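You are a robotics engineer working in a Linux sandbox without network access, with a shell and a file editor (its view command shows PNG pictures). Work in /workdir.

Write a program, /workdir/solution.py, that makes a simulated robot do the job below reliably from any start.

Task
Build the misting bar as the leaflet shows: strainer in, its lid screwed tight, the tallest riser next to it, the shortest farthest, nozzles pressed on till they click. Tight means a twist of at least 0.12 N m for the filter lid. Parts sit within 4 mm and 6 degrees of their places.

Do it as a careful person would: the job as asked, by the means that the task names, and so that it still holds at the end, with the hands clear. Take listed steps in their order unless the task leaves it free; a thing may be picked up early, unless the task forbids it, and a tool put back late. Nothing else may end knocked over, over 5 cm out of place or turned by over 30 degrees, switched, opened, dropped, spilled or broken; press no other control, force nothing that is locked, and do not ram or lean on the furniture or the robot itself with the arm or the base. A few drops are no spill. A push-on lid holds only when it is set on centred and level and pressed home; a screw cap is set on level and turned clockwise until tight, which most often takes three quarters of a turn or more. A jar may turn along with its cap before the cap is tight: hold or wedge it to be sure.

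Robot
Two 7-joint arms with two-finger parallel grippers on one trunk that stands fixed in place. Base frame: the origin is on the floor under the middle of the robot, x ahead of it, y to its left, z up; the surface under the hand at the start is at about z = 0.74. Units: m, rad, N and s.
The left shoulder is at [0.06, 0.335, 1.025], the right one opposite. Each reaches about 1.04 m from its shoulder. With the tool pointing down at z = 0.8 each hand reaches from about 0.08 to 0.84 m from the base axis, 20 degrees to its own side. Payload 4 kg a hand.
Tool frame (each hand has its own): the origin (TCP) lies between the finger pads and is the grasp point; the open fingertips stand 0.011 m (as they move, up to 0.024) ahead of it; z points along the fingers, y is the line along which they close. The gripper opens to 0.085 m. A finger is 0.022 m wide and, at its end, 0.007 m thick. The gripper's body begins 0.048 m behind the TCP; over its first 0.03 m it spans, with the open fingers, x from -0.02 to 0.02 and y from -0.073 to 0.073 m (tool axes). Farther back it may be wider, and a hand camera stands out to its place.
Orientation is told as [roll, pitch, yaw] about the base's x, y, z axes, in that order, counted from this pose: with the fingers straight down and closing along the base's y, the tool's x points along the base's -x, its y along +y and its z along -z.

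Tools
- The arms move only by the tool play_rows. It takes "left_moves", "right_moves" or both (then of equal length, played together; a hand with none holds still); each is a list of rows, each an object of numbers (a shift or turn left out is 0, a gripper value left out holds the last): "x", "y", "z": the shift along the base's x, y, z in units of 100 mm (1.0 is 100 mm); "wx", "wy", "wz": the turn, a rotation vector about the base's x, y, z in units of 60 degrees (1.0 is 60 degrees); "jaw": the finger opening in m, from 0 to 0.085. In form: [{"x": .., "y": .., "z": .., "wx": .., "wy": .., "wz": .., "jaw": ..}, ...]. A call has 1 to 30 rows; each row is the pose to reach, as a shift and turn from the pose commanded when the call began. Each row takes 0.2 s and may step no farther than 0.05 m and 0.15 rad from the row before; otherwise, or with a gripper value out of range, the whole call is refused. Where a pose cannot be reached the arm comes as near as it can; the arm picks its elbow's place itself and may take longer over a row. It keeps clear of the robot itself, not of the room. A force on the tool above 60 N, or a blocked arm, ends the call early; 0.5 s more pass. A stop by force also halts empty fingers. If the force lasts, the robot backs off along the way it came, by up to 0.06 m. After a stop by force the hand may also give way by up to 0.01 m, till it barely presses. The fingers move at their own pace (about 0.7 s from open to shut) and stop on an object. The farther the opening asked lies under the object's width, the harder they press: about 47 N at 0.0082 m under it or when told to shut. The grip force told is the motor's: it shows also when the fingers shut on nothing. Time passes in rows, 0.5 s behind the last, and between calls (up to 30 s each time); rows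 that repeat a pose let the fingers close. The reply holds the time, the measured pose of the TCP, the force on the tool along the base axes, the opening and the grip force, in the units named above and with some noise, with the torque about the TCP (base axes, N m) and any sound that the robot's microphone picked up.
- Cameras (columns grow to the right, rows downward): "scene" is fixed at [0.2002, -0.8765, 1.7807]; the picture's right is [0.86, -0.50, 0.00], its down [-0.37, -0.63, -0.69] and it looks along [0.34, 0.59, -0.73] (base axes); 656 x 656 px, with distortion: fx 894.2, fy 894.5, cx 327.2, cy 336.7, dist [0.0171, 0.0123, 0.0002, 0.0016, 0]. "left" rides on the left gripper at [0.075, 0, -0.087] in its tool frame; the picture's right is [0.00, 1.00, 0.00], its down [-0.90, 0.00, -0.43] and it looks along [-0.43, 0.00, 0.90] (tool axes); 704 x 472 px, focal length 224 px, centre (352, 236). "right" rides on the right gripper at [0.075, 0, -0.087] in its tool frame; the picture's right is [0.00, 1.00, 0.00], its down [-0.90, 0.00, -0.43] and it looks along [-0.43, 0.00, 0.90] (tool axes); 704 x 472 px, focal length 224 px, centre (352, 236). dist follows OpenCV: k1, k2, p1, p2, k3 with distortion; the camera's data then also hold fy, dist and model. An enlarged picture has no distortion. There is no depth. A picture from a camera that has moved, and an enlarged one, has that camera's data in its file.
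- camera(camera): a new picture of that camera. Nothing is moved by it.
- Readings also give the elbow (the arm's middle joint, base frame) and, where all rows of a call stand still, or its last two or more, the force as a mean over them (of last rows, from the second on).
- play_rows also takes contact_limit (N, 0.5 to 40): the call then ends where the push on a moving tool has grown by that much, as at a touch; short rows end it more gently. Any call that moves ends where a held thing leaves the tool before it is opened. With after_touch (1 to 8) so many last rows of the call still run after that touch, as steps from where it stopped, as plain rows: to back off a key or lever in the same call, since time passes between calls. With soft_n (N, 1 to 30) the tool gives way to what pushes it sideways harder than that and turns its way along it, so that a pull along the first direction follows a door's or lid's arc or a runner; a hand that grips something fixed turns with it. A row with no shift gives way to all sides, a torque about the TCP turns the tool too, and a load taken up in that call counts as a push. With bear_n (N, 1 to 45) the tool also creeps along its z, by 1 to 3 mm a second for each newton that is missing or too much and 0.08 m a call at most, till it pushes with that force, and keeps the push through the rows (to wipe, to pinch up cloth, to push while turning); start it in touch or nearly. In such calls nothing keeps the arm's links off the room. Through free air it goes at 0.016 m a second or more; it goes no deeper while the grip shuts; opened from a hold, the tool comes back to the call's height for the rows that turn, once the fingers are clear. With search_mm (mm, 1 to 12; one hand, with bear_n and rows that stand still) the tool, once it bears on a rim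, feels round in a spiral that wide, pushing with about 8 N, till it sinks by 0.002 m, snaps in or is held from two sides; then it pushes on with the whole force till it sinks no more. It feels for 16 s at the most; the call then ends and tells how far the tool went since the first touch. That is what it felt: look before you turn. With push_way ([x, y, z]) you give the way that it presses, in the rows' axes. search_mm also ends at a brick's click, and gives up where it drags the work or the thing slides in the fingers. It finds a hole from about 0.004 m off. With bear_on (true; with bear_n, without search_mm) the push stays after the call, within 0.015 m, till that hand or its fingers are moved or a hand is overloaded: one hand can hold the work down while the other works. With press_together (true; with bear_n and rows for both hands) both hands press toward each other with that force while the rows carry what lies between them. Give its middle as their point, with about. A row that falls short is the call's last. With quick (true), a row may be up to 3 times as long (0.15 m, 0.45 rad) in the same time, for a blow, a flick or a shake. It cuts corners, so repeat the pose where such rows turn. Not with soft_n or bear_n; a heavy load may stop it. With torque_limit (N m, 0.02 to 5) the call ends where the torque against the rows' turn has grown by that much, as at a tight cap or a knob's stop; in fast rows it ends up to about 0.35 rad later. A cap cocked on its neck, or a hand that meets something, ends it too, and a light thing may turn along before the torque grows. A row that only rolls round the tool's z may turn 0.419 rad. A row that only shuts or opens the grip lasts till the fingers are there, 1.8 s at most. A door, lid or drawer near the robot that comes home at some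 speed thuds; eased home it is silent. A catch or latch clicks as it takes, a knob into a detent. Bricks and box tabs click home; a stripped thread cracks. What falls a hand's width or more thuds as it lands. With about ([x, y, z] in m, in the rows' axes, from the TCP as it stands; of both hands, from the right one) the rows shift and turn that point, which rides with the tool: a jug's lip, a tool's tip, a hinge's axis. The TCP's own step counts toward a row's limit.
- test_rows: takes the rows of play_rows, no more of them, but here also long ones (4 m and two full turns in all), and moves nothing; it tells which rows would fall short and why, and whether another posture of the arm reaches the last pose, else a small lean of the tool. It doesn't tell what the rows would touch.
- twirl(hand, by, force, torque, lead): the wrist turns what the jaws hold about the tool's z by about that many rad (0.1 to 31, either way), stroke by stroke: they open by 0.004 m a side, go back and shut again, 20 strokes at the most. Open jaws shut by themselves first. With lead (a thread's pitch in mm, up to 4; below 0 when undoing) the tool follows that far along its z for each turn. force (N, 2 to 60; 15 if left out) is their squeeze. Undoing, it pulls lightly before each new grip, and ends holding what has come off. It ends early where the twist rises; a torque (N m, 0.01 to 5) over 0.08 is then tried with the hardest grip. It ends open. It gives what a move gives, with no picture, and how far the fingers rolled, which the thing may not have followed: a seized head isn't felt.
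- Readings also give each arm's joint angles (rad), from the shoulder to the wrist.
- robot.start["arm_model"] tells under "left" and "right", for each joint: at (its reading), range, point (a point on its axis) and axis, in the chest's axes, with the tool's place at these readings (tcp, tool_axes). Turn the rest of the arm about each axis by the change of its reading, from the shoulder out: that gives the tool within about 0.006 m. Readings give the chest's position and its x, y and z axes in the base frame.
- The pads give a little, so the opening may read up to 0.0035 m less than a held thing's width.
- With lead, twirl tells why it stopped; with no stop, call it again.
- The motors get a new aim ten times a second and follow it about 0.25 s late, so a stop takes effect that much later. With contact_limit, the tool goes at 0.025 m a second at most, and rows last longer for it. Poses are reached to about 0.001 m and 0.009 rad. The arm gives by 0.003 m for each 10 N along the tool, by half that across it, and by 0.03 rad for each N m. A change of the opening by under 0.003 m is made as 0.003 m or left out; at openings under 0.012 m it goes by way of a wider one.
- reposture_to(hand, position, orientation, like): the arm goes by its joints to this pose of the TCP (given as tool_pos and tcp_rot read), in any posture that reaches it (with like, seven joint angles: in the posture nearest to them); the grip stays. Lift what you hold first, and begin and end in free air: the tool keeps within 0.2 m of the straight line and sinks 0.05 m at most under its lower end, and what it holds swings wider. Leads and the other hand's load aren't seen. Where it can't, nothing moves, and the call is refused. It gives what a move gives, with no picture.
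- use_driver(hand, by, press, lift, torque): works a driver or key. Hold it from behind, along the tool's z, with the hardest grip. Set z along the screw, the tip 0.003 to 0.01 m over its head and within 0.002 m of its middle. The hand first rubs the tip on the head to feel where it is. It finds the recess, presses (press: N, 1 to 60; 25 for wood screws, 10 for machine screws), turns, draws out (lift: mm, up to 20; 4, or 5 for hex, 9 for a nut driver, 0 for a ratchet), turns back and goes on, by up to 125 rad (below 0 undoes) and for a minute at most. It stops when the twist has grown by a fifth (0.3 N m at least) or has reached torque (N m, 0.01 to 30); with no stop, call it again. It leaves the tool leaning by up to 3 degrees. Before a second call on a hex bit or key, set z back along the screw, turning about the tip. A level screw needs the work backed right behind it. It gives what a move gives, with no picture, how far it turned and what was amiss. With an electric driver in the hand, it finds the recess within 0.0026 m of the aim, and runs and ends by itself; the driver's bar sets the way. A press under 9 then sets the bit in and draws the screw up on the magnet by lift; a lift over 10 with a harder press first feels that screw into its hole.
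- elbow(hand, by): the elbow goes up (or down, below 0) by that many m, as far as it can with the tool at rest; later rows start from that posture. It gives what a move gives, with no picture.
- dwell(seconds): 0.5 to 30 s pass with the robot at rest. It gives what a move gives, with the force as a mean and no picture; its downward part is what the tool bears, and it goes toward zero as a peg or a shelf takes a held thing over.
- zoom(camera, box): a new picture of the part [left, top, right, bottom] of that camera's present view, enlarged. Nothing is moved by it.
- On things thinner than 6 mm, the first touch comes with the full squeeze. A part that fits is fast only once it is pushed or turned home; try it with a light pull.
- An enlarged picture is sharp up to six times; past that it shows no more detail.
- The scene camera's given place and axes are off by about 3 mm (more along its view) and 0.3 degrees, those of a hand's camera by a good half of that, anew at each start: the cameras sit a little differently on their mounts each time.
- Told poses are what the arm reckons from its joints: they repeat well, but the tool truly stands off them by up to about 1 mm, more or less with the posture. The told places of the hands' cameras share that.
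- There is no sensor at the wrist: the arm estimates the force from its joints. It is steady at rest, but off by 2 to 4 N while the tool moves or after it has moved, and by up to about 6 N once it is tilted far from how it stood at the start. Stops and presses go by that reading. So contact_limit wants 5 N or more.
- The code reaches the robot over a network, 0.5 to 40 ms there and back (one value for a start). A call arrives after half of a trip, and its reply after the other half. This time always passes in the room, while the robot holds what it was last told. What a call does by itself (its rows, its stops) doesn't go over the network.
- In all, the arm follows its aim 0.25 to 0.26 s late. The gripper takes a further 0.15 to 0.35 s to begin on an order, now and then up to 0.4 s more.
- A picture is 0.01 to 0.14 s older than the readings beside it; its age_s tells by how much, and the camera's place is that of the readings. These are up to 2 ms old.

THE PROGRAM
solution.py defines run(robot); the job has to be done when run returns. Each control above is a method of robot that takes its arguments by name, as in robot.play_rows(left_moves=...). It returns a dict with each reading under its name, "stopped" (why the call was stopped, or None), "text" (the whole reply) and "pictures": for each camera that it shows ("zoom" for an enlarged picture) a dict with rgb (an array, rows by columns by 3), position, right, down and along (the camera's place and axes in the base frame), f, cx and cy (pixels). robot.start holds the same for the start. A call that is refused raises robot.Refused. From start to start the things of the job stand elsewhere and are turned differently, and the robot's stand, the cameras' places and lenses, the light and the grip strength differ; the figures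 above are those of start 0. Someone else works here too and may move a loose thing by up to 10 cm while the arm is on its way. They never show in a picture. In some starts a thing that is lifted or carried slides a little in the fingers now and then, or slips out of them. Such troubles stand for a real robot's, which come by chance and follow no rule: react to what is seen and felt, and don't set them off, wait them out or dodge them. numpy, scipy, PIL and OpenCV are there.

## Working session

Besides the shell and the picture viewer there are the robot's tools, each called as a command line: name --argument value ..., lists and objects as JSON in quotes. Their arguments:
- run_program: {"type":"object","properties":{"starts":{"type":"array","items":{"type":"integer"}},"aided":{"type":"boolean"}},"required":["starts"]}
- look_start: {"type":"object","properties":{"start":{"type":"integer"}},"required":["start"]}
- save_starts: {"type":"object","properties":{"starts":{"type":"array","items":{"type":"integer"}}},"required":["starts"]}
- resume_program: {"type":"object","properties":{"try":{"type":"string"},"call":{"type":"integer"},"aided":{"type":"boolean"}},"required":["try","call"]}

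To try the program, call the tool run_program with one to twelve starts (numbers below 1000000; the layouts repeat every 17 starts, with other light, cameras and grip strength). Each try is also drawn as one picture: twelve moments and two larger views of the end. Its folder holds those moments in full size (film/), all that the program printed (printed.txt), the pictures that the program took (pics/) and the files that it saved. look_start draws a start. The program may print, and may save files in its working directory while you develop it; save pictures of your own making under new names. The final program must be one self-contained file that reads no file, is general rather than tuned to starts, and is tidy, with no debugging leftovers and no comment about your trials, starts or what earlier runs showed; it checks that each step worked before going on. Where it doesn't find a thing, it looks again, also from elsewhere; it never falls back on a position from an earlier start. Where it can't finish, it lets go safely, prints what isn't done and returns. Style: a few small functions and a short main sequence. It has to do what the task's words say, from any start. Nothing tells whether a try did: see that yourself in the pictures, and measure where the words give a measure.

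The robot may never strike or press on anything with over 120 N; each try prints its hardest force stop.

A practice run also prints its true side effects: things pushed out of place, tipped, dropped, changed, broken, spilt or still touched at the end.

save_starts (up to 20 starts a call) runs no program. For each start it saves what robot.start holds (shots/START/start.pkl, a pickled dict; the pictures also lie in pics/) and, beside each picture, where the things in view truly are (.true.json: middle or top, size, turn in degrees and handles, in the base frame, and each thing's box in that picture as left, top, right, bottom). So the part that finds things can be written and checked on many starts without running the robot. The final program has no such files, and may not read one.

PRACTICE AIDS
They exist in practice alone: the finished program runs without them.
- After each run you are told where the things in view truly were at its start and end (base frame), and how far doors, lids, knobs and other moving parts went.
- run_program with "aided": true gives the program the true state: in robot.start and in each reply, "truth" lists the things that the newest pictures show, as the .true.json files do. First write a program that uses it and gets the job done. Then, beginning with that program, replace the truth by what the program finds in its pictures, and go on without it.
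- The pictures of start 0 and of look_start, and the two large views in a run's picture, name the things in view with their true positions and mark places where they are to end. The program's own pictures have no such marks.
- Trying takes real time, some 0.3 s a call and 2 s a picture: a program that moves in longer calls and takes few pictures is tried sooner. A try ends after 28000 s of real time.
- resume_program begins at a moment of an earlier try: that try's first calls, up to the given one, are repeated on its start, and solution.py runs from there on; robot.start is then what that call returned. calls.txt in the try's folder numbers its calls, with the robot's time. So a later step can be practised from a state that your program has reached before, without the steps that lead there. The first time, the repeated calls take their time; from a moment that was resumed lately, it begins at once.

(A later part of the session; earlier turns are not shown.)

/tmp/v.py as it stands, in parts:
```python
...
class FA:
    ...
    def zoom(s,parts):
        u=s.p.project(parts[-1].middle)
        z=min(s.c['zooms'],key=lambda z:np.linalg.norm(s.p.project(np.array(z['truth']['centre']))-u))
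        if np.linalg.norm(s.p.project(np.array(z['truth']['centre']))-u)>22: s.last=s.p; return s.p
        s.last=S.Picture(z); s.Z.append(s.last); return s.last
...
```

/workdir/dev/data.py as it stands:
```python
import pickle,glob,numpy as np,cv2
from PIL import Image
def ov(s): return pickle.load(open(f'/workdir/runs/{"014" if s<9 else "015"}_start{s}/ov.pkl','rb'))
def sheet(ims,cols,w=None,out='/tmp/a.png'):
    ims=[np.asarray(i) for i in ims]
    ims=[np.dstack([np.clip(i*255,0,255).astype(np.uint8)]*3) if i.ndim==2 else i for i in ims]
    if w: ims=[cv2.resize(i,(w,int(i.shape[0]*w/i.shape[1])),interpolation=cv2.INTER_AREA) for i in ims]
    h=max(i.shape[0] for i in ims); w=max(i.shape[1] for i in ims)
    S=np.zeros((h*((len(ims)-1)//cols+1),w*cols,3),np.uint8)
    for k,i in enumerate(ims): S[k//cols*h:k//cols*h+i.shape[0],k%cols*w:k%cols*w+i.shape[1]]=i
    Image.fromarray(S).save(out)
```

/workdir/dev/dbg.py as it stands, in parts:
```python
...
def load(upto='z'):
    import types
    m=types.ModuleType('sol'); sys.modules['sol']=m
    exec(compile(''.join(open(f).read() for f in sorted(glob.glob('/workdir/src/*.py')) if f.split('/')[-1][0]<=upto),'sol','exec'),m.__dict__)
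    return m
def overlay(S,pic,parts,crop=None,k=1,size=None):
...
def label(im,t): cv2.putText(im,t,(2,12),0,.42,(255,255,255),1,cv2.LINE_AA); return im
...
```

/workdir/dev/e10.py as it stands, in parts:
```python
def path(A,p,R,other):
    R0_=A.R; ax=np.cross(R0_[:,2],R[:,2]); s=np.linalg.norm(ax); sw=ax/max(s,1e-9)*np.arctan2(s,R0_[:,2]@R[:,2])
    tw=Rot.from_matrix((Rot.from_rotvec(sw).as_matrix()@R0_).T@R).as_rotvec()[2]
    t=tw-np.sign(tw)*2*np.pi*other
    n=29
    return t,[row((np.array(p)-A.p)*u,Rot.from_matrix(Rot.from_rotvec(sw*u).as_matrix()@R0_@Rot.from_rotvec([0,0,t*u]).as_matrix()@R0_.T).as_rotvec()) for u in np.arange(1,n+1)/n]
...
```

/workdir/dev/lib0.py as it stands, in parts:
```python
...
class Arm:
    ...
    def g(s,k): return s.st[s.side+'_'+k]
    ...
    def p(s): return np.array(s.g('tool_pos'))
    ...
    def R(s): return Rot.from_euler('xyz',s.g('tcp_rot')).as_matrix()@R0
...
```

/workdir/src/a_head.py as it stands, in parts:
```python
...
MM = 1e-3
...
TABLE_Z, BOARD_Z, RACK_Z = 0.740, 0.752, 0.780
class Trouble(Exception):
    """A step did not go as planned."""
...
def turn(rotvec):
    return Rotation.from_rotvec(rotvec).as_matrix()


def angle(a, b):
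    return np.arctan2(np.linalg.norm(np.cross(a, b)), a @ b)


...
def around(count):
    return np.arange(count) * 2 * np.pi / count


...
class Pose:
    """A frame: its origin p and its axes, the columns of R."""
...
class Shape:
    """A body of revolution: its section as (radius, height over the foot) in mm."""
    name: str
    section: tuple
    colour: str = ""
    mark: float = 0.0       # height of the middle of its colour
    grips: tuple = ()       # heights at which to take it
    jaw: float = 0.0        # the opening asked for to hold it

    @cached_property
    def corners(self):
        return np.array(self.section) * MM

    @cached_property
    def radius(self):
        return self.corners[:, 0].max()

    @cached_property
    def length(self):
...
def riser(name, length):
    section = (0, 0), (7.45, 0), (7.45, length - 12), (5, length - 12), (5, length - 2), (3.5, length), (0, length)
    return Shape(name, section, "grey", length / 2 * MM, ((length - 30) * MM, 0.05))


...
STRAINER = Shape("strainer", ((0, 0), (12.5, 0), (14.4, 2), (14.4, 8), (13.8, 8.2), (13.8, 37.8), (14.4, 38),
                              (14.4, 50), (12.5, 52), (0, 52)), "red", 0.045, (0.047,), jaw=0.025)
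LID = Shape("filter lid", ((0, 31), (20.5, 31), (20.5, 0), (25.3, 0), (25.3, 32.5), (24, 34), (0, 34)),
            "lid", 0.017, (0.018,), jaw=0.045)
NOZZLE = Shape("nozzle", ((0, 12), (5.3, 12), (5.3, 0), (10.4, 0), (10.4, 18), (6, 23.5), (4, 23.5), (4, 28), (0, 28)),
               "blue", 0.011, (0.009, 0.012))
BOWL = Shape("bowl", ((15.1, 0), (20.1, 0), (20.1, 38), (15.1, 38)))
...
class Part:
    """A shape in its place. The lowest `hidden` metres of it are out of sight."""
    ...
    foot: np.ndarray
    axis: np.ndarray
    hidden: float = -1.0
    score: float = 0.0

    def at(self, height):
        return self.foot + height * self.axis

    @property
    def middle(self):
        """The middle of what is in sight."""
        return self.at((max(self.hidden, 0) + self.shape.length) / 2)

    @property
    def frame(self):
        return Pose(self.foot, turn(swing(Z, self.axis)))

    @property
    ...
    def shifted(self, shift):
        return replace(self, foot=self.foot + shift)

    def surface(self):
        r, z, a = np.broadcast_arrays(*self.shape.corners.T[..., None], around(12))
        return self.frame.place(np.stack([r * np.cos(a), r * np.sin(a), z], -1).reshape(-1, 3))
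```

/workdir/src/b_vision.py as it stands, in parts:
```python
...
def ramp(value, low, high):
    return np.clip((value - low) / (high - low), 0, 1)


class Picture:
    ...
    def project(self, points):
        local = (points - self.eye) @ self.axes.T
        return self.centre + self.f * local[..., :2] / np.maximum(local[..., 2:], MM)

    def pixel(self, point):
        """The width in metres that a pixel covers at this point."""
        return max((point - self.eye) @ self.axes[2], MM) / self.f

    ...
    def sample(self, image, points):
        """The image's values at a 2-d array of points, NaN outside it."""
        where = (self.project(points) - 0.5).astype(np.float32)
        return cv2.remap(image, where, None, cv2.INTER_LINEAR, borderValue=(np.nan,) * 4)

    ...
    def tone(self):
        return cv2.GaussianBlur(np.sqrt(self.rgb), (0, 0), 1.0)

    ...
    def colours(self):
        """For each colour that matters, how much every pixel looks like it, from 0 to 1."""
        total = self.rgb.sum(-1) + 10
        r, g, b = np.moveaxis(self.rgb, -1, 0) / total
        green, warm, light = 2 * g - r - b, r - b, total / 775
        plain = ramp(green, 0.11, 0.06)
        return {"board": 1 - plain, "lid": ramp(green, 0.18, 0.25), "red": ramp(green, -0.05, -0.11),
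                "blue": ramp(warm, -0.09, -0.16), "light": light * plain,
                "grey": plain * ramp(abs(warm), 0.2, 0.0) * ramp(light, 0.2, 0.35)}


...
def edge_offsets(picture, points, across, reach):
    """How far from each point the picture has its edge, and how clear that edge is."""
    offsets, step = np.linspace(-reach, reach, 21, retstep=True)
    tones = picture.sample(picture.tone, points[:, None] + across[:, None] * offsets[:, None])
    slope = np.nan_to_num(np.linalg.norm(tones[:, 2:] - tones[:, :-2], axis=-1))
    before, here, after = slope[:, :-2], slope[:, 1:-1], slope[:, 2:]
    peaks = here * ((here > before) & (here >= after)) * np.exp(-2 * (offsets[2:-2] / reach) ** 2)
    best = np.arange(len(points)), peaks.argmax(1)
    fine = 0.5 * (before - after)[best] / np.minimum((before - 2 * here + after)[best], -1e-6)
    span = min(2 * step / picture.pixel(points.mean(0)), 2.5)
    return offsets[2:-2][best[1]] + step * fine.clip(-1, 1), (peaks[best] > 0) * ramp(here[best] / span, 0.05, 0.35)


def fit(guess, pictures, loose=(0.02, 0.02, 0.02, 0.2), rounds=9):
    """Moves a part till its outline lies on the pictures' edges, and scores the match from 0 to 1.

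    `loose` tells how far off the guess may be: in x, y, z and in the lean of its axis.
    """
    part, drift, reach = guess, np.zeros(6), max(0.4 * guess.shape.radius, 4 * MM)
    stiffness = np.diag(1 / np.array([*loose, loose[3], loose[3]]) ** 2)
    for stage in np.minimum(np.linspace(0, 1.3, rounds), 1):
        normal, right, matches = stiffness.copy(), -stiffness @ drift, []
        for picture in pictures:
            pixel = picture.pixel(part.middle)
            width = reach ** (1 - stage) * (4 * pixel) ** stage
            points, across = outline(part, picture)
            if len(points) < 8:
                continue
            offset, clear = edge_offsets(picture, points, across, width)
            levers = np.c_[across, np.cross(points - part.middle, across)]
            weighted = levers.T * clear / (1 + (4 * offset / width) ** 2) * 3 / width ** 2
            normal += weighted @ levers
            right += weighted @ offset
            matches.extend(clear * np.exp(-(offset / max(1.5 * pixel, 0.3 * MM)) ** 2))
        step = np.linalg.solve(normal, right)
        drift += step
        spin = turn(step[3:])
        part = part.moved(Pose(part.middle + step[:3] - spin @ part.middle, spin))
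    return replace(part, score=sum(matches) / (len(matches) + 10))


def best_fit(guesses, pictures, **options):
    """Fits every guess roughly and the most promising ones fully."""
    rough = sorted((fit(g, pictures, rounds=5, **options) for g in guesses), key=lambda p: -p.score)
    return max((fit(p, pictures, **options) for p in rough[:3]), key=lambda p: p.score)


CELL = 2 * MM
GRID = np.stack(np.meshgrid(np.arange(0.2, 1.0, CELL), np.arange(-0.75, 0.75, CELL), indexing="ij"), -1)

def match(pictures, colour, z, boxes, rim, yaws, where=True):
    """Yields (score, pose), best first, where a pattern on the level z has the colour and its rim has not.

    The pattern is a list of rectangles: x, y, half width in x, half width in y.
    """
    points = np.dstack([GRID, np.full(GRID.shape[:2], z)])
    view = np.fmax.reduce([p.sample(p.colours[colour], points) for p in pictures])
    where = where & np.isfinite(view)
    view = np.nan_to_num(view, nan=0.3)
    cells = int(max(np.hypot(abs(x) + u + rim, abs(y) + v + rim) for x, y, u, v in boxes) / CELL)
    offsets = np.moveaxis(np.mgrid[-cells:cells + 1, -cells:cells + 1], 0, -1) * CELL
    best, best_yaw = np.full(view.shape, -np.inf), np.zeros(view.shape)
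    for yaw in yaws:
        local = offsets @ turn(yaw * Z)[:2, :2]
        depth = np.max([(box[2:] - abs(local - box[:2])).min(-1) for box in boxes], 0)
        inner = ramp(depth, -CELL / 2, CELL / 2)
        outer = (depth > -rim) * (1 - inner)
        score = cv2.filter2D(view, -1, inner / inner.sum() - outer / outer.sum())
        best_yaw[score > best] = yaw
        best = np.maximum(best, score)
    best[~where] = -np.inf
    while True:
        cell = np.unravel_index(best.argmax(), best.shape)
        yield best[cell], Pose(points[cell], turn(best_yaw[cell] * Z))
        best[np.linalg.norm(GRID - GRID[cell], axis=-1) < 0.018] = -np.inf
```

View /tmp/a.png

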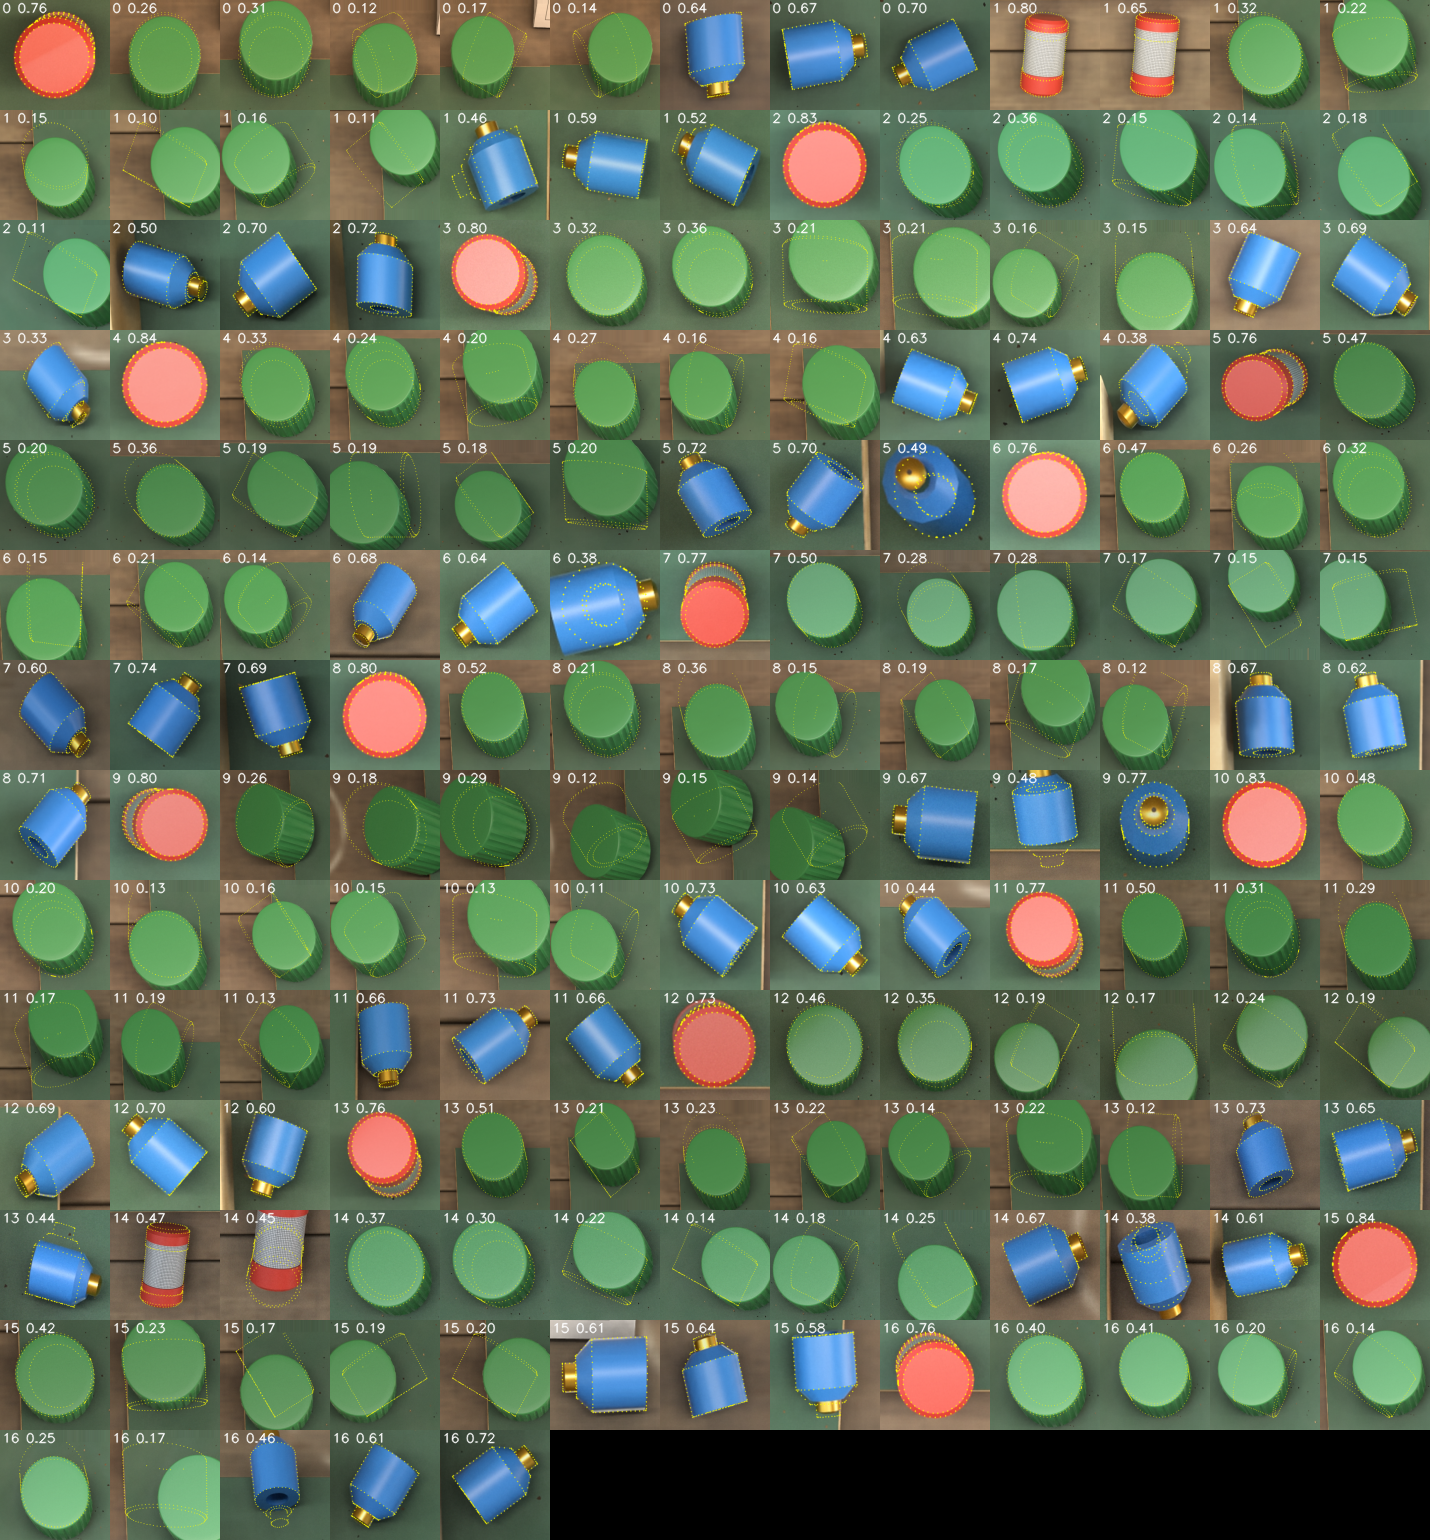

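```bash
cd /workdir; python3 - <<'E'
s=open('src/a_head.py').read()
s=s.replace('''    colour: str = ""
    mark: float = 0.0       # height of the middle of its colour
''','''    bands: tuple = ()       # (colour, from height, to height) in mm, the most telling one first
''')
s=s.replace('''    return Shape(name, section, "grey", length / 2 * MM, ((length - 30) * MM, 0.05))''','''    return Shape(name, section, (), ((length - 30) * MM, 0.05))''')
s=s.replace('''(14.4, 50), (12.5, 52), (0, 52)), "red", 0.045, (0.047,), jaw=0.025)''','''(14.4, 50), (12.5, 52), (0, 52)),
                 (("red", 38, 52), ("grey", 8.2, 37.8), ("red", 0, 8)), (0.047,), jaw=0.025)''')
s=s.replace('''"lid", 0.017, (0.018,), jaw=0.045)''','''(("lid", 0, 34),), (0.018,), jaw=0.045)''')
s=s.replace('''"blue", 0.011, (0.009, 0.012))''','''(("blue", 0, 23.4), ("brass", 23.6, 28)), (0.009, 0.012))''')
s=s.replace("(10.4, 18), (6, 23.5), (4, 23.5), (4, 28)","(10.4, 18), (6, 23.4), (4, 23.6), (4, 28)")
s=s.replace('''    def surface(self):
        r, z, a = np.broadcast_arrays(*self.shape.corners.T[..., None], around(12))
''','''    def surface(self, low=0.0, high=1.0):
        """Points round the corners of its section, between two heights."""
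        corners = self.shape.corners[abs(2 * self.shape.corners[:, 1] - low - high) < high - low + 1e-5]
        r, z, a = np.broadcast_arrays(*corners.T[..., None], around(20))
''')
s=s.replace('''    @property
    def frame(self):''','''    @cached_property
    def frame(self):''')
open('src/a_head.py','w').write(s)

s=open('src/b_vision.py').read()
s=s.replace("cv2.GaussianBlur(np.sqrt(self.rgb), (0, 0), 1.0)","cv2.GaussianBlur(self.rgb, (0, 0), 1.0)")
s=s.replace('''"blue": ramp(warm, -0.09, -0.16), "light": light * plain,
                "grey": plain * ramp(abs(warm), 0.2, 0.0) * ramp(light, 0.2, 0.35)}''','''"blue": ramp(warm, -0.09, -0.16), "brass": ramp(warm, 0.18, 0.3), "light": light * plain,
                "grey": ramp(abs(green), 0.1, 0.05) * ramp(abs(warm), 0.14, 0.06)}''')
s=s.replace('''    span = min(2 * step / picture.pixel(points.mean(0)), 2.5)
    return offsets[2:-2][best[1]] + step * fine.clip(-1, 1), (peaks[best] > 0) * ramp(here[best] / span, 0.05, 0.35)
''','''    span = min(2 * step / picture.pixel(points.mean(0)), 2.5)
    contrast = here[best] / span / np.sqrt(np.nan_to_num(tones[:, 10]).mean(-1) + 10)
    return offsets[2:-2][best[1]] + step * fine.clip(-1, 1), (peaks[best] > 0) * ramp(contrast, 0.1, 0.6)
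''')
s=s.replace("def fit(guess, pictures, loose=(0.02, 0.02, 0.02, 0.2), rounds=9):","def fit(guess, pictures, loose, reach, rounds=9):")
s=s.replace("    part, drift, reach = guess, np.zeros(6), max(0.4 * guess.shape.radius, 4 * MM)\n","    part, drift = guess, np.zeros(6)\n")
a=s.index("def best_fit"); b=s.index("CELL = ")
s=s[:a]+'''def slide_to_colours(guesses, picture, reach=14):
    """Shifts each guess across the picture to where its colours match best, and scores that from 0 to 1."""
    shape = guesses[0].shape
    cell = shape.radius / 12 / picture.pixel(guesses[0].middle)
    corners = np.vstack([picture.project(g.surface()) for g in guesses])
    origin, size = corners.min(0), (np.ptp(corners, axis=0) / cell).astype(int) + 2
    grid = origin + cell * np.mgrid[-reach:size[0] + reach, -reach:size[1] + reach].T - 0.5
    seen = [cv2.remap(picture.colours[colour], grid.astype(np.float32), None, cv2.INTER_LINEAR, borderValue=0.4)
            for colour, _, _ in shape.bands]
    for guess in guesses:
        canvas, level = np.full(size[::-1], -1, np.int16), guess.frame.local(picture.eye)[2] / MM
        for k, (_, low, high) in sorted(enumerate(shape.bands), key=lambda band: -abs(np.mean(band[1][1:]) - level)):
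            points = (picture.project(guess.surface(low * MM, high * MM)) - origin) / cell
            cv2.fillConvexPoly(canvas, cv2.convexHull(np.round(points).astype(np.int32)), k)
        gain = sum(cv2.matchTemplate(2 * view - 1, np.float32(canvas == k), cv2.TM_CCORR)
                   for k, view in enumerate(seen))
        _, best, _, at = cv2.minMaxLoc(gain)
        shift = (np.array(at) - reach) * cell * picture.pixel(guess.middle) @ picture.axes[:2]
        yield replace(guess.shifted(shift), score=best / max((canvas >= 0).sum(), seen[0].sum(), 1))


def locate(guesses, pictures, loose):
    """The best fit that can be made from any of the guesses."""
    if guesses[0].shape.bands:
        rough, reach = slide_to_colours(guesses, pictures[-1]), 0.2 * guesses[0].shape.radius
    else:
        rough, reach = (fit(g, pictures, loose, 4 * MM, rounds=4) for g in guesses), 2 * MM
    chosen = []
    for part in sorted(rough, key=lambda p: -p.score):
        if all(angle(part.axis, c.axis) > 0.35 or np.linalg.norm(part.foot - c.foot) > 0.008 for c in chosen):
            chosen.append(part)
    return max((fit(p, pictures, loose, reach) for p in chosen[:6] if p.score >= chosen[0].score - 0.15),
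               key=lambda p: p.score)


'''+s[b:]
a=s.index("def match(")
s=s[:a]+'''def match(pictures, colour, z, inside, outside, yaws=(0,), where=True, apart=0.02):
    """Yields (score, pose), best first, where on the level z a pattern has the colour and its surround has not.

    Both are lists of rectangles: x, y, half width in x, half width in y.
    """
    points = np.dstack([GRID, np.full(GRID.shape[:2], z)])
    view = np.fmax.reduce([p.sample(p.colours[colour], points) for p in pictures])
    where, view = where & np.isfinite(view), np.nan_to_num(view)
    cells = int(max(np.hypot(abs(x) + u, abs(y) + v) for x, y, u, v in outside) / CELL)
    offsets = np.moveaxis(np.mgrid[-cells:cells + 1, -cells:cells + 1], 0, -1) * CELL
    best, best_yaw = np.full(view.shape, -np.inf), np.zeros(view.shape)
    for yaw in yaws:
        local = offsets @ turn(yaw * Z)[:2, :2]
        inner, outer = (np.max([ramp((box[2:] - abs(local - box[:2])).min(-1), -CELL / 2, CELL / 2)
                                for box in boxes], 0) for boxes in (inside, outside))
        outer *= 1 - inner
        score = cv2.filter2D(view, -1, inner / inner.sum() - outer / outer.sum())
        best_yaw[score > best] = yaw
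        best = np.maximum(best, score)
    best[~where] = -np.inf
    while True:
        cell = np.unravel_index(best.argmax(), best.shape)
        yield best[cell], Pose(points[cell], turn(best_yaw[cell] * Z))
        best[np.linalg.norm(GRID - GRID[cell], axis=-1) < apart] = -np.inf


'''
open('src/b_vision.py','w').write(s)
E
cat > src/c_scene.py <<'E'
# ---------------------------------------------------------------- the bench

FOUND = 0.45                                # a fit that scores less has not found its part
UPRIGHT = (0.02, 0.02, 2 * MM, 0.005)       # how loosely a guess is held, see fit
RESTING = (0.02, 0.02, 5 * MM, 0.3)
AXES = [turn(a * Z) @ turn(tilt * Y) @ Z for tilt in np.linspace(0, np.pi, 9)
        for a in around(max(1, round(24 * np.sin(tilt))))]


def nudged(part, step=4 * MM):
    return [part.shifted(step * (i * X + j * Y)) for i in (0, -1, 1) for j in (0, -1, 1)]


def standing(shape, foot, shown):
    """A part that stands upright, of which only the top is looked at."""
    return Part(shape, foot, Z, hidden=shape.length - shown)


class Bench:
    """What is known about the things on the table."""

    def __init__(self, pictures):
        yaws = np.radians(np.arange(-20, 21))
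        score, self.board = next(match(pictures, "board", BOARD_Z, [(0, 0, 0.128, 0.328)], [(0, 0, 0.15, 0.35)], yaws))
        x, y, _ = np.moveaxis(self.board.local(np.dstack([GRID, GRID[..., 0]])), -1, 0)
        self.on_board = (abs(x) < 0.1) & (abs(y) < 0.3)
        yaw = np.arctan2(self.board.R[1, 0], self.board.R[0, 0])
        _, self.rack = next(match(pictures[1:], "light", RACK_Z, [(0, 0, 0.095, 0.02)], [(0, 0, 0.103, 0.028)], [yaw], self.on_board))
        _, foot = next(match(pictures, "light", TABLE_Z, [(0.005, 0, 0.005, 0.21)], [(0, 0, 0.01, 0.225)], yaws,
                             (abs(x - 0.2) < 0.07) & (abs(y) < 0.25)))
        self.leaflet = foot @ Pose(np.zeros(3), turn(0.45 * Y))
        x, y, _ = np.moveaxis(foot.local(np.dstack([GRID, GRID[..., 0]])), -1, 0)
        self.off_leaflet = (x < 0.005) | (abs(y) > 0.21 + x)
        self.manifold, self.loose, self.built = None, [], {}
        if score < 0.4:
            raise Trouble("the board is not in sight")

    def floor(self, points):
        """The height of what the parts lie on at these points."""
        local = self.board.local(points)
        return np.where((abs(local[..., :2]) < [0.127, 0.327]).all(-1), BOARD_Z, TABLE_Z)

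    def settle(self, part, eye):
        """Slides a part along the line of sight to rest on the floor, if that is within the doubt of one look."""
        sight, points = part.middle - eye, part.surface()
        gap = (points[:, 2] - self.floor(points)).min()
        return part.shifted(sight * gap / -sight[2]) if gap < 0.03 * -sight[2] else part

    def resting(self, shape, eye, spot, axis):
        """A guess: the part rests on the floor with this axis, its colour in line with the spot."""
        part, sight = Part(shape, spot - np.mean(shape.bands[0][1:]) * MM * axis, axis), spot - eye
        for _ in range(2):
            part = part.shifted(sight * (part.surface()[:, 2].min() - self.floor(part.middle)) / -sight[2])
        return part

    def find_coloured(self, arm, picture, shape):
        size = 0.9 * shape.radius
        found = []
        for _, (score, spot) in zip(range(8), match([picture], shape.bands[0][0], 0.77, [(0, 0, size, size)], [(0, 0, 2*size, 2*size)], where=self.off_leaflet, apart=1.7*shape.radius)):
            if score < 0.25:
                break
            guesses = [self.resting(shape, picture.eye, spot.p, axis) for axis in AXES]
            part = locate(guesses, [arm.zoom(guesses)], RESTING)
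            found.append(self.settle(part, picture.eye))
        return found


E
cp /tmp/v.py dev/t_survey.py; python3 /tmp/v.py
```

```text
0 [-8. -4.] [   2. -218.] [152.  16.]|str 0.80 [ 1 -1  0] 0/0|fil 0.41 [ 3 -2  1] 2/0|noz 0.66 [ 2 -1  0] 93/90|noz 0.45 [ 2 -1  1] 89/90|noz 0.66 [ 2 -1  0] 93/90 4.5
1 [-12.  -2.] [  -2. -218.] [142.  12.]|str 0.82 [-2  1 -1] 90/90|str 0.47 [ 4  0 -1] 90/90|fil 0.50 [-1  1  1] 2/0|noz 0.55 [-2  0  0] 91/90|noz 0.63 [-2 -1  1] 88/90|noz 0.78 [-1 -1  0] 90/90 4.8
2 [-6. -1.] [   4. -215.] [156.  73.]|str 0.83 [2 1 0] 0/0|fil 0.50 [3 1 0] 1/0|noz 0.67 [4 1 0] 91/90|noz 0.46 [5 0 1] 112/90|noz 0.72 [6 1 0] 90/90 4.3
3 [-10.   0.] [   0. -216.] [150. -22.]|str 0.79 [1 2 0] 0/0|fil 0.52 [1 1 1] 2/0|noz 0.61 [ 0  1 -1] 92/88|noz 0.67 [1 2 1] 92/90|noz 0.61 [2 2 0] 86/86 4.5
4 [-10.  -4.] [   0. -220.] [140. -42.]|str 0.85 [-2  1  0] 180/0|fil 0.46 [-3  0  0] 0/0|noz 0.58 [ 1 -3  1] 93/90|noz 0.72 [ 0 -3  0] 91/90|noz 0.68 [ 0 -3  0] 92/90 4.4
5 [-10.  -1.] [  -2. -217.] [150.  29.]|str 0.82 [-1  0  0] 0/0|fil 0.48 [1 1 1] 2/0|noz 0.73 [-3 -1  0] 90/90|noz 0.73 [-3 -2  0] 90/90|noz 0.73 [-3 -2  0] 1/0 4.3
6 [-12.  -4.] [  -6. -222.] [146.   4.]|str 0.75 [1 0 0] 180/0|fil 0.46 [ 1 -1  0] 0/0|noz 0.65 [-6 -2  1] 89/90|noz 0.60 [-4 -2  1] 93/90|noz 0.61 [-4 -3  1] 93/90 4.3
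7 [-8. -4.] [  -2. -218.] [146.  -8.]|str 0.77 [ 1 -2  0] 0/0|fil 0.51 [ 2 -2  0] 1/0|noz 0.77 [-1  0  1] 89/90|noz 0.67 [-1  0  1] 93/90|noz 0.63 [-3  0  0] 91/90 4.1
8 [-10.   0.] [  -2. -218.] [156.  14.]|str 0.81 [0 1 0] 180/0|fil 0.52 [1 2 0] 1/0|noz 0.70 [-2  1  0] 90/90|noz 0.64 [-2  2  0] 90/90|noz 0.73 [-3  1  0] 90/90 4.6
9 [-8. -2.] [   2. -218.] [146.  -8.]|str 0.78 [0 0 0] 0/0|fil 0.46 [-2  0  0] 27/28|noz 0.69 [ 3 -2 -1] 90/88|noz 0.54 [ 1 -1 -1] 91/86|noz 0.75 [ 2 -1  0] 1/0 4.2
10 [-10.  -2.] [  -2. -218.] [150.  80.]|str 0.83 [-1  0  0] 0/0|fil 0.52 [0 0 0] 1/0|noz 0.72 [-3  0  0] 90/90|noz 0.77 [-4  0  0] 90/90|noz 0.62 [-2  1  1] 93/90 4.2
11 [-10.  -2.] [   0. -216.] [156. -34.]|str 0.79 [2 0 0] 0/0|fil 0.50 [ 2 -1  0] 0/0|noz 0.65 [1 1 0] 91/90|noz 0.38 [-1  2  3] 154/90|noz 0.59 [1 2 1] 94/90 4.7
12 [-10.  -2.] [  -2. -216.] [154.   4.]|str 0.75 [ 0 -1  0] 0/0|fil 0.43 [-1 -2  1] 179/0|noz 0.40 [ 2 -1  4] 156/90|noz 0.41 [ 0 -1  1] 110/90|noz 0.72 [-2  0  1] 93/90 4.3
13 [-12.  -2.] [   0. -218.] [142. -36.]|str 0.75 [-3  0  0] 0/0|fil 0.52 [-3  0  1] 2/0|noz 0.75 [-1  1  0] 90/90|noz 0.68 [-1  1  0] 90/90|noz 0.70 [-1  1  0] 92/90 4.5
14 [-8. -4.] [   2. -214.] [160.  20.]|str 0.45 [ 9 -2  1] 87/90|str 0.79 [ 2 -1  0] 90/90|fil 0.50 [ 2 -1  0] 1/0|noz 0.62 [ 1  4 -1] 92/87|noz 0.45 [1 3 0] 109/125|noz 0.61 [0 4 0] 92/90 5.1
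15 [-8. -4.] [   0. -220.] [158. -56.]|str 0.84 [ 2 -2  0] 179/0|fil 0.56 [ 1 -2  1] 1/0|noz 0.65 [-2 -4  1] 92/90|noz 0.53 [-1 -2  1] 85/90|noz 0.37 [-7 -3  4] 153/90 4.7
16 [-8. -3.] [  -2. -219.] [146. -17.]|str 0.77 [ 2 -1  0] 0/0|fil 0.51 [ 4 -1  0] 1/0|noz 0.71 [-1 -1  0] 91/90|noz 0.63 [-1 -1  1] 93/90|noz 0.69 [-2 -1  1] 93/90 4.8
```

View /tmp/a.png

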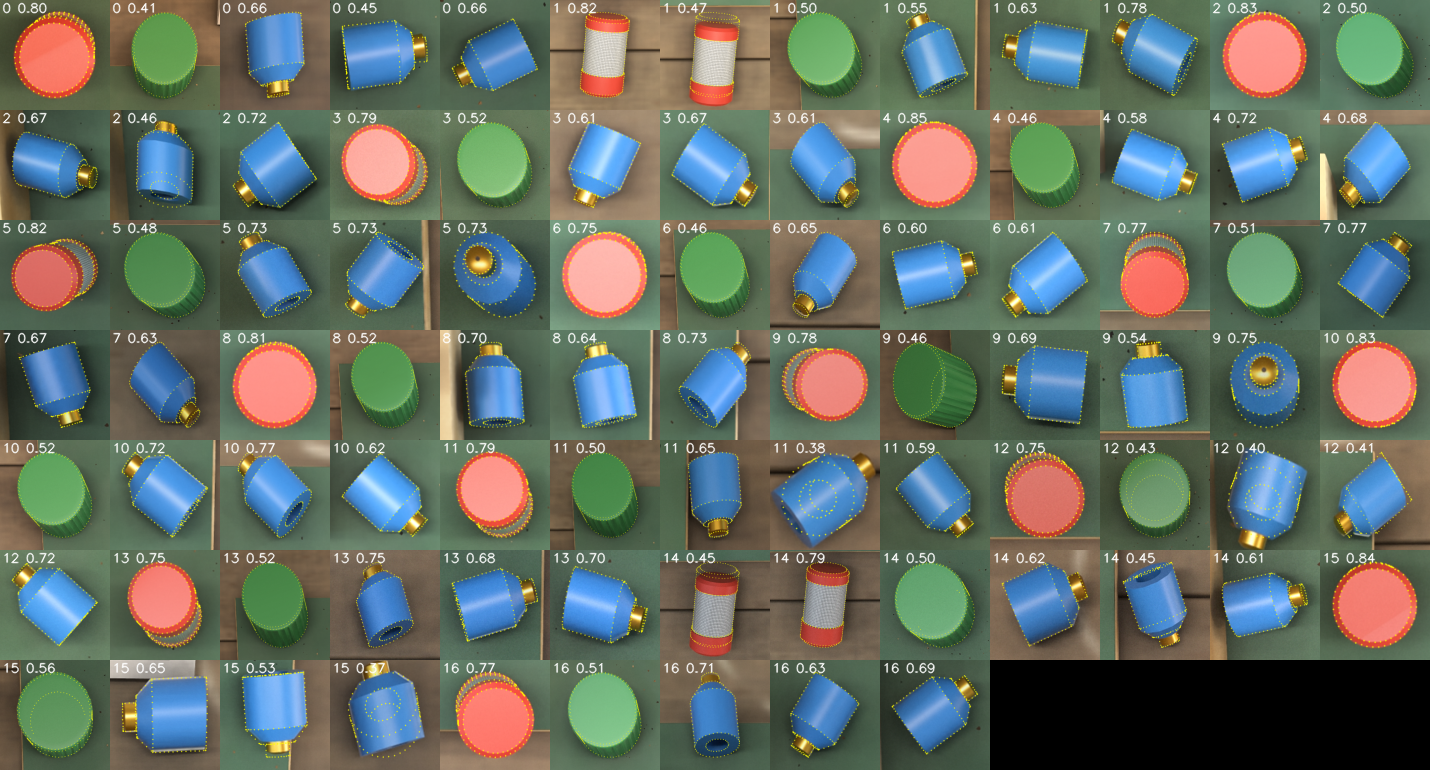

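```bash
cd /workdir; cat > /tmp/v.py <<'E'
import sys; sys.path.insert(0,'/workdir/dev')
from dbg import *
S=load('c'); ims=[]
for s,k in ((11,1),(12,0),(12,2),(15,1),(2,1),(14,1)):
    z=[z for z in ov(s)['right']['zooms'] if 'nozzle' in z['truth']['name']][k]; p=S.Picture(z)
    c=p.colours; m=np.dstack([c['brass'],c['brass']*.8,c['blue']])
    ims.append(np.vstack([z['rgb'][116:356,232:472],(m[116:356,232:472]*255).astype(np.uint8)]))
top=np.hstack(ims)
ims=[]
for f in ('004_start13/lid0','004_start13/lid2','005_start13/l_hand'):
    p=S.Picture(pickle.load(open(f'runs/{f}.pkl','rb')))
    m=p.colours['lid']>.5; v,u=np.nonzero(m); d=p.axes.T@np.r_[(np.array([u.mean(),v.mean()])-p.centre)/p.f,1]
    dist=p.f*.056/(2*np.sqrt(m.sum()/np.pi)); spot=p.eye+d*dist
    g=[S.Part(S.LID,spot-.017*a,a) for a in S.AXES[:10]]
    q=S.locate(g,[p],(.02,.02,.02,.3)); q=S.locate([q],[p],(.02,.02,.02,.3)); print(q.foot,q.axis,q.score)
    ims.append(overlay(S,p,[q],1.1,k=2,size=480))
Image.fromarray(np.vstack([top,np.hstack(ims)])).save('/tmp/a.png')
E
python3 /tmp/v.py
```

```text
[0.782 0.287 0.756] [-0.026  0.006  1.   ] 0.5200933124174152
[0.782 0.287 0.756] [-0.029  0.006  1.   ] 0.5227965477970425
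[0.743 0.236 0.862] [-0.032  0.018  0.999] 0.5317990945788647
```

View /tmp/a.png

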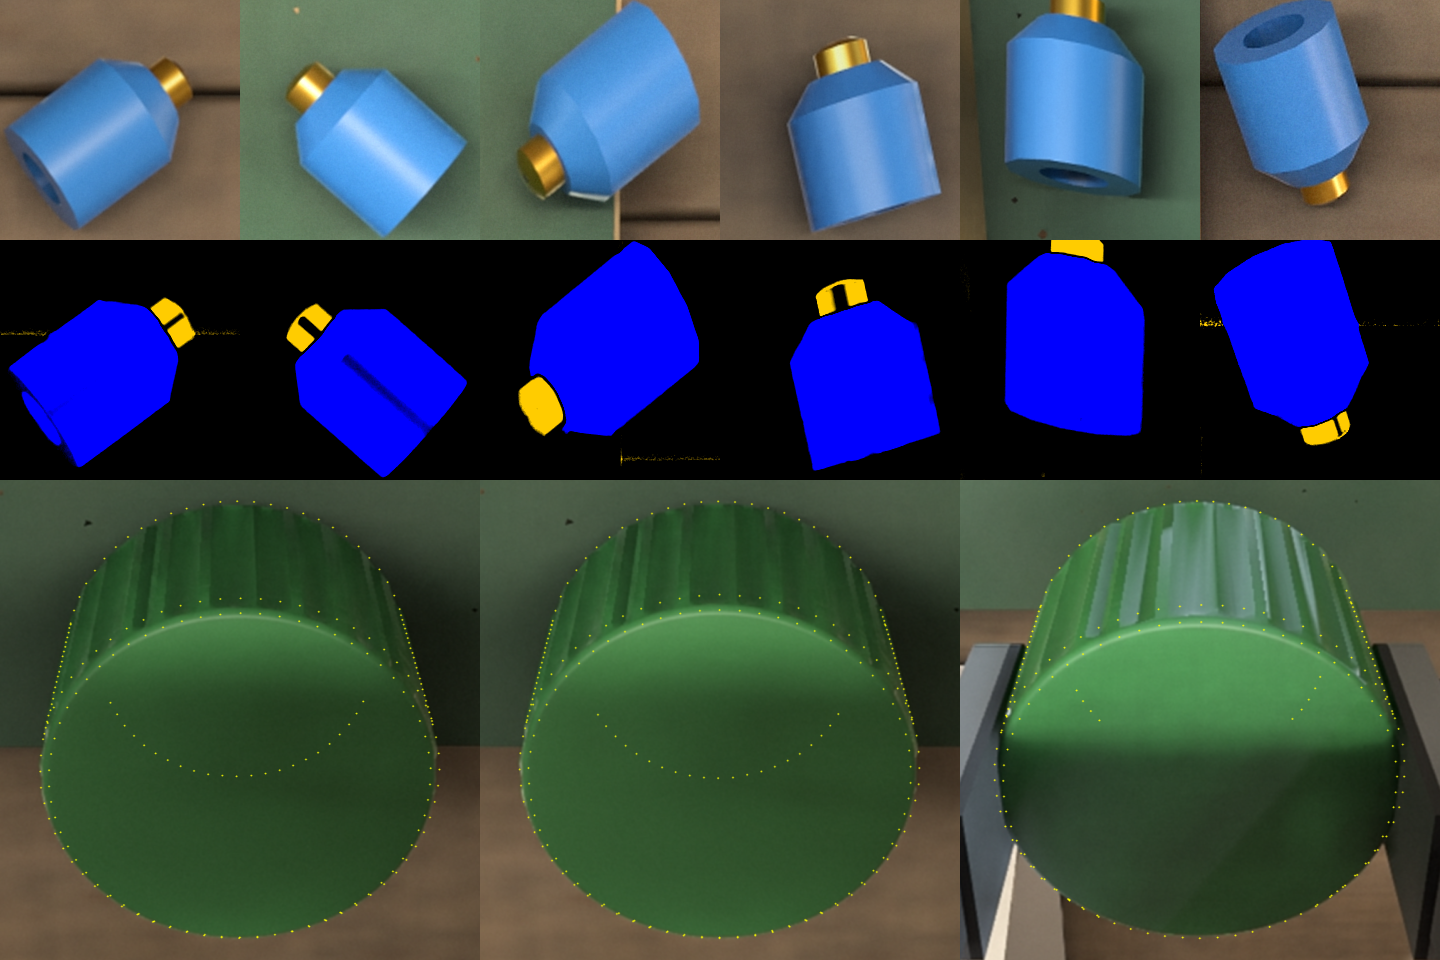

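```bash
cd /workdir; cat > /tmp/v.py <<'E'
import sys; sys.path.insert(0,'/workdir/dev')
from dbg import *
S=load('c'); ims=[]
for s,k in ((11,1),(12,2),(15,1),(2,1),(14,1)):
    o=ov(s); B=S.Bench([S.Picture(o['left']),S.Picture(o['right'])])
    z=[z for z in o['right']['zooms'] if 'nozzle' in z['truth']['name']][k]; p=S.Picture(z)
    spot=np.array(z['truth']['centre'])
    g=[B.resting(S.NOZZLE,p.eye,spot,a) for a in S.AXES]
    r=sorted(S.slide_to_colours(g,p),key=lambda p:-p.score)[:5]
    for q in r:
        f=S.fit(q,[p],S.RESTING,.002)
        ims+=[label(overlay(S,p,[q],1.3,size=140),f'{q.score:.2f} {np.degrees(S.angle(q.axis,S.Z)):.0f}'),label(overlay(S,p,[f],1.3,size=140),f'F{f.score:.2f} {np.degrees(S.angle(f.axis,S.Z)):.0f}')]
sheet(ims,10)
E
python3 /tmp/v.py
```

```text
(no output)
```

View /tmp/a.png

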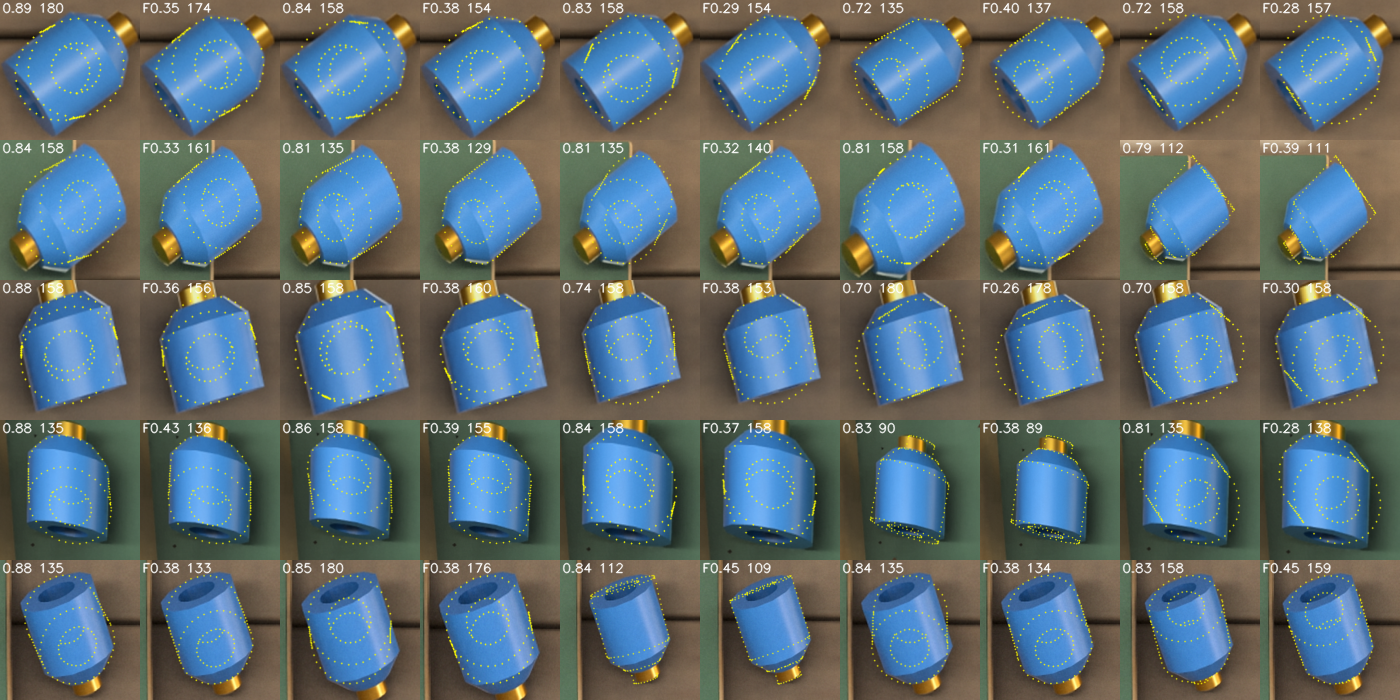

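```bash
cd /workdir; python3 - <<'E'
s=open('src/a_head.py').read()
s=s.replace("((0, 31), (20.5, 31), (20.5, 0), (25.3, 0), (25.3, 32.5), (24, 34), (0, 34))","((0, 20), (21, 20), (21, 0), (25.3, 0), (25.2, 33.6), (0, 33.6))")
s=s.replace('(("lid", 0, 34),)','(("lid", 0, 34, 1),)').replace('(("red", 38, 52), ("grey", 8.2, 37.8), ("red", 0, 8))','(("red", 38, 52, 1), ("grey", 8.2, 37.8, 0.3), ("red", 0, 8, 1))').replace('(("blue", 0, 23.4), ("brass", 23.6, 28))','(("blue", 0, 23.4, 1), ("brass", 23.6, 28, 3))')
s=s.replace("(colour, from height, to height) in mm, the most telling one first","(colour, from height, to height in mm, weight), the most telling one first")
open('src/a_head.py','w').write(s)
s=open('src/b_vision.py').read()
a=s.index("def slide_to_colours"); b=s.index("CELL = ")
s=s[:a]+'''def slide_to_colours(guesses, picture, reach=20):
    """Shifts each guess across the picture to where its colours match best, and scores that."""
    shape = guesses[0].shape
    cell = shape.radius / 20 / picture.pixel(guesses[0].middle)
    corners = np.vstack([picture.project(g.surface()) for g in guesses])
    origin, size = corners.min(0), (np.ptp(corners, axis=0) / cell).astype(int) + 2
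    grid = np.float32(origin + cell * np.mgrid[-reach:size[0] + reach, -reach:size[1] + reach].T - 0.5)
    seen = [weight * (cv2.remap(picture.colours[colour], grid, None, cv2.INTER_LINEAR, borderValue=0.35) - 0.4)
            for colour, _, _, weight in shape.bands]
    for guess in guesses:
        canvas, level = np.full(size[::-1], -1, np.int16), guess.frame.local(picture.eye)[2] / MM
        for k in np.argsort([-abs((low + high) / 2 - level) for _, low, high, _ in shape.bands]):
            points = (picture.project(guess.surface(*np.array(shape.bands[k][1:3]) * MM)) - origin) / cell
            cv2.fillConvexPoly(canvas, cv2.convexHull(np.round(points).astype(np.int32)), int(k))
        gain = sum(cv2.matchTemplate(view, np.float32(canvas == k), cv2.TM_CCORR) for k, view in enumerate(seen))
        _, best, _, at = cv2.minMaxLoc(gain)
        shift = (np.array(at) - reach) * cell * picture.pixel(guess.middle) @ picture.axes[:2]
        yield replace(guess.shifted(shift), score=best / 1000)


def locate(guesses, pictures, loose):
    """The best fit that can be made from any of the guesses."""
    shape = guesses[0].shape
    rough = slide_to_colours(guesses, pictures[-1]) if shape.bands else (fit(g, pictures, loose, 4) for g in guesses)
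    chosen = []
    for part in sorted(rough, key=lambda p: -p.score):
        if all(angle(part.axis, c.axis) > 0.3 or np.linalg.norm(part.foot - c.foot) > 0.008 for c in chosen):
            chosen.append(part)
    return max((fit(p, pictures, loose) for p in chosen[:6] if p.score >= chosen[0].score - 0.15),
               key=lambda p: p.score)


'''+s[b:]
s=s.replace("def fit(guess, pictures, loose, reach, rounds=9):","def fit(guess, pictures, loose, rounds=12):")
s=s.replace("    part, drift = guess, np.zeros(6)\n","    part, drift, reach = guess, np.zeros(6), max(0.25 * guess.shape.radius, 3.5 * MM)\n")
open('src/b_vision.py','w').write(s)
s=open('src/c_scene.py').read()
s=s.replace("shape.bands[0][1:]","shape.bands[0][1:3]")
open('src/c_scene.py','w').write(s)
E
sed -i 's/out=\[f.{((B.board.*$/out=[]/' dev/t_survey.py; python3 dev/t_survey.py
```

```text
0 str 0.80 [ 1 -1  0] 0/0|fil 0.63 [ 2 -2  0] 1/0|noz 0.69 [ 2 -1  0] 92/90|noz 0.69 [ 2 -1  1] 88/90|noz 0.69 [ 2 -1  1] 95/90 5.3
1 str 0.82 [-2  1 -1] 90/90|str 0.44 [1 1 8] 115/90|fil 0.60 [-1  1  0] 1/0|noz 0.76 [-2  0  0] 90/90|noz 0.64 [-2 -1  1] 88/90|noz 0.78 [-1  0  0] 90/90 6.1
2 str 0.83 [3 1 0] 180/0|fil 0.70 [3 1 0] 1/0|noz 0.66 [4 1 0] 91/90|noz 0.76 [5 0 0] 90/90|noz 0.72 [6 1 0] 90/90 5.3
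3 str 0.79 [1 2 0] 0/0|fil 0.64 [1 1 0] 1/0|noz 0.63 [ 0  1 -1] 92/88|noz 0.68 [1 2 1] 92/90|noz 0.60 [2 2 0] 86/86 5.3
4 str 0.85 [-2  1  0] 180/0|fil 0.61 [-3  0  0] 1/0|noz 0.62 [ 1 -3  1] 92/90|noz 0.73 [ 0 -3  0] 91/90|noz 0.67 [ 0 -3  0] 92/90 5.5
5 str 0.82 [-1  0  0] 0/0|fil 0.60 [1 0 0] 1/0|noz 0.74 [-3 -1  0] 90/90|noz 0.72 [-3 -2  0] 90/90|noz 0.74 [-3 -2  0] 1/0 5.1
6 str 0.75 [1 0 0] 180/0|fil 0.60 [ 1 -1  1] 2/0|noz 0.68 [-6 -2  1] 92/90|noz 0.60 [-5 -2  1] 93/90|noz 0.60 [-5 -3  1] 93/90 5.5
7 str 0.78 [ 1 -2  0] 0/0|fil 0.72 [ 1 -2  0] 1/0|noz 0.76 [-1  0  1] 89/90|noz 0.69 [0 0 1] 95/90|noz 0.62 [-3  0  0] 92/90 4.9
8 str 0.81 [-2  2  1] 174/0|fil 0.65 [0 2 0] 0/0|noz 0.69 [-2  1  0] 90/90|noz 0.64 [-2  2  0] 90/90|noz 0.73 [-3  1  0] 90/90 5.5
9 str 0.77 [0 0 0] 0/0|fil 0.64 [-2 -1  0] 29/28|noz 0.69 [ 3 -2 -1] 90/88|noz 0.58 [ 1 -1  0] 89/86|noz 0.75 [ 2 -1  0] 1/0 5.1
10 str 0.83 [-1  0  0] 0/0|fil 0.61 [-1 -1  0] 1/0|noz 0.75 [-3  0  0] 90/90|noz 0.77 [-4  0  0] 90/90|noz 0.63 [-2  1  1] 94/90 5.2
11 str 0.78 [2 0 0] 0/0|fil 0.67 [ 2 -1  0] 1/0|noz 0.67 [1 1 0] 91/90|noz 0.78 [ 0  1 -1] 90/90|noz 0.64 [0 2 1] 93/90 5.7
12 str 0.75 [ 0 -1  0] 0/0|fil 0.66 [1 0 7] 19/0|noz 0.62 [-1  1  1] 92/90|noz 0.68 [0 1 1] 92/90|noz 0.72 [-2  0  1] 93/90 5.4
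13 str 0.78 [0 2 2] 9/0|fil 0.65 [-3  0  0] 1/0|noz 0.76 [-1  1  0] 90/90|noz 0.58 [-1  0  1] 88/90|noz 0.64 [-1  1  1] 94/90 5.2
14 str 0.40 [ 7 -2 12] 130/90|str 0.79 [ 2 -1  0] 90/90|fil 0.71 [ 3 -1  7] 20/0|noz 0.62 [1 4 0] 89/87|noz 0.78 [0 3 0] 125/125|noz 0.60 [0 4 0] 92/90 5.9
15 str 0.84 [ 2 -2  0] 179/0|fil 0.65 [ 3 -1  6] 15/0|noz 0.65 [-2 -4  1] 92/90|noz 0.66 [-1 -2  0] 90/90|noz 0.63 [-1 -2  1] 88/90 5.8
16 str 0.78 [ 2 -1  0] 0/0|fil 0.63 [ 4 -1  0] 1/0|noz 0.70 [-1 -1  0] 91/90|noz 0.64 [-1 -1  1] 92/90|noz 0.72 [-2 -1  1] 94/90 5.2
```

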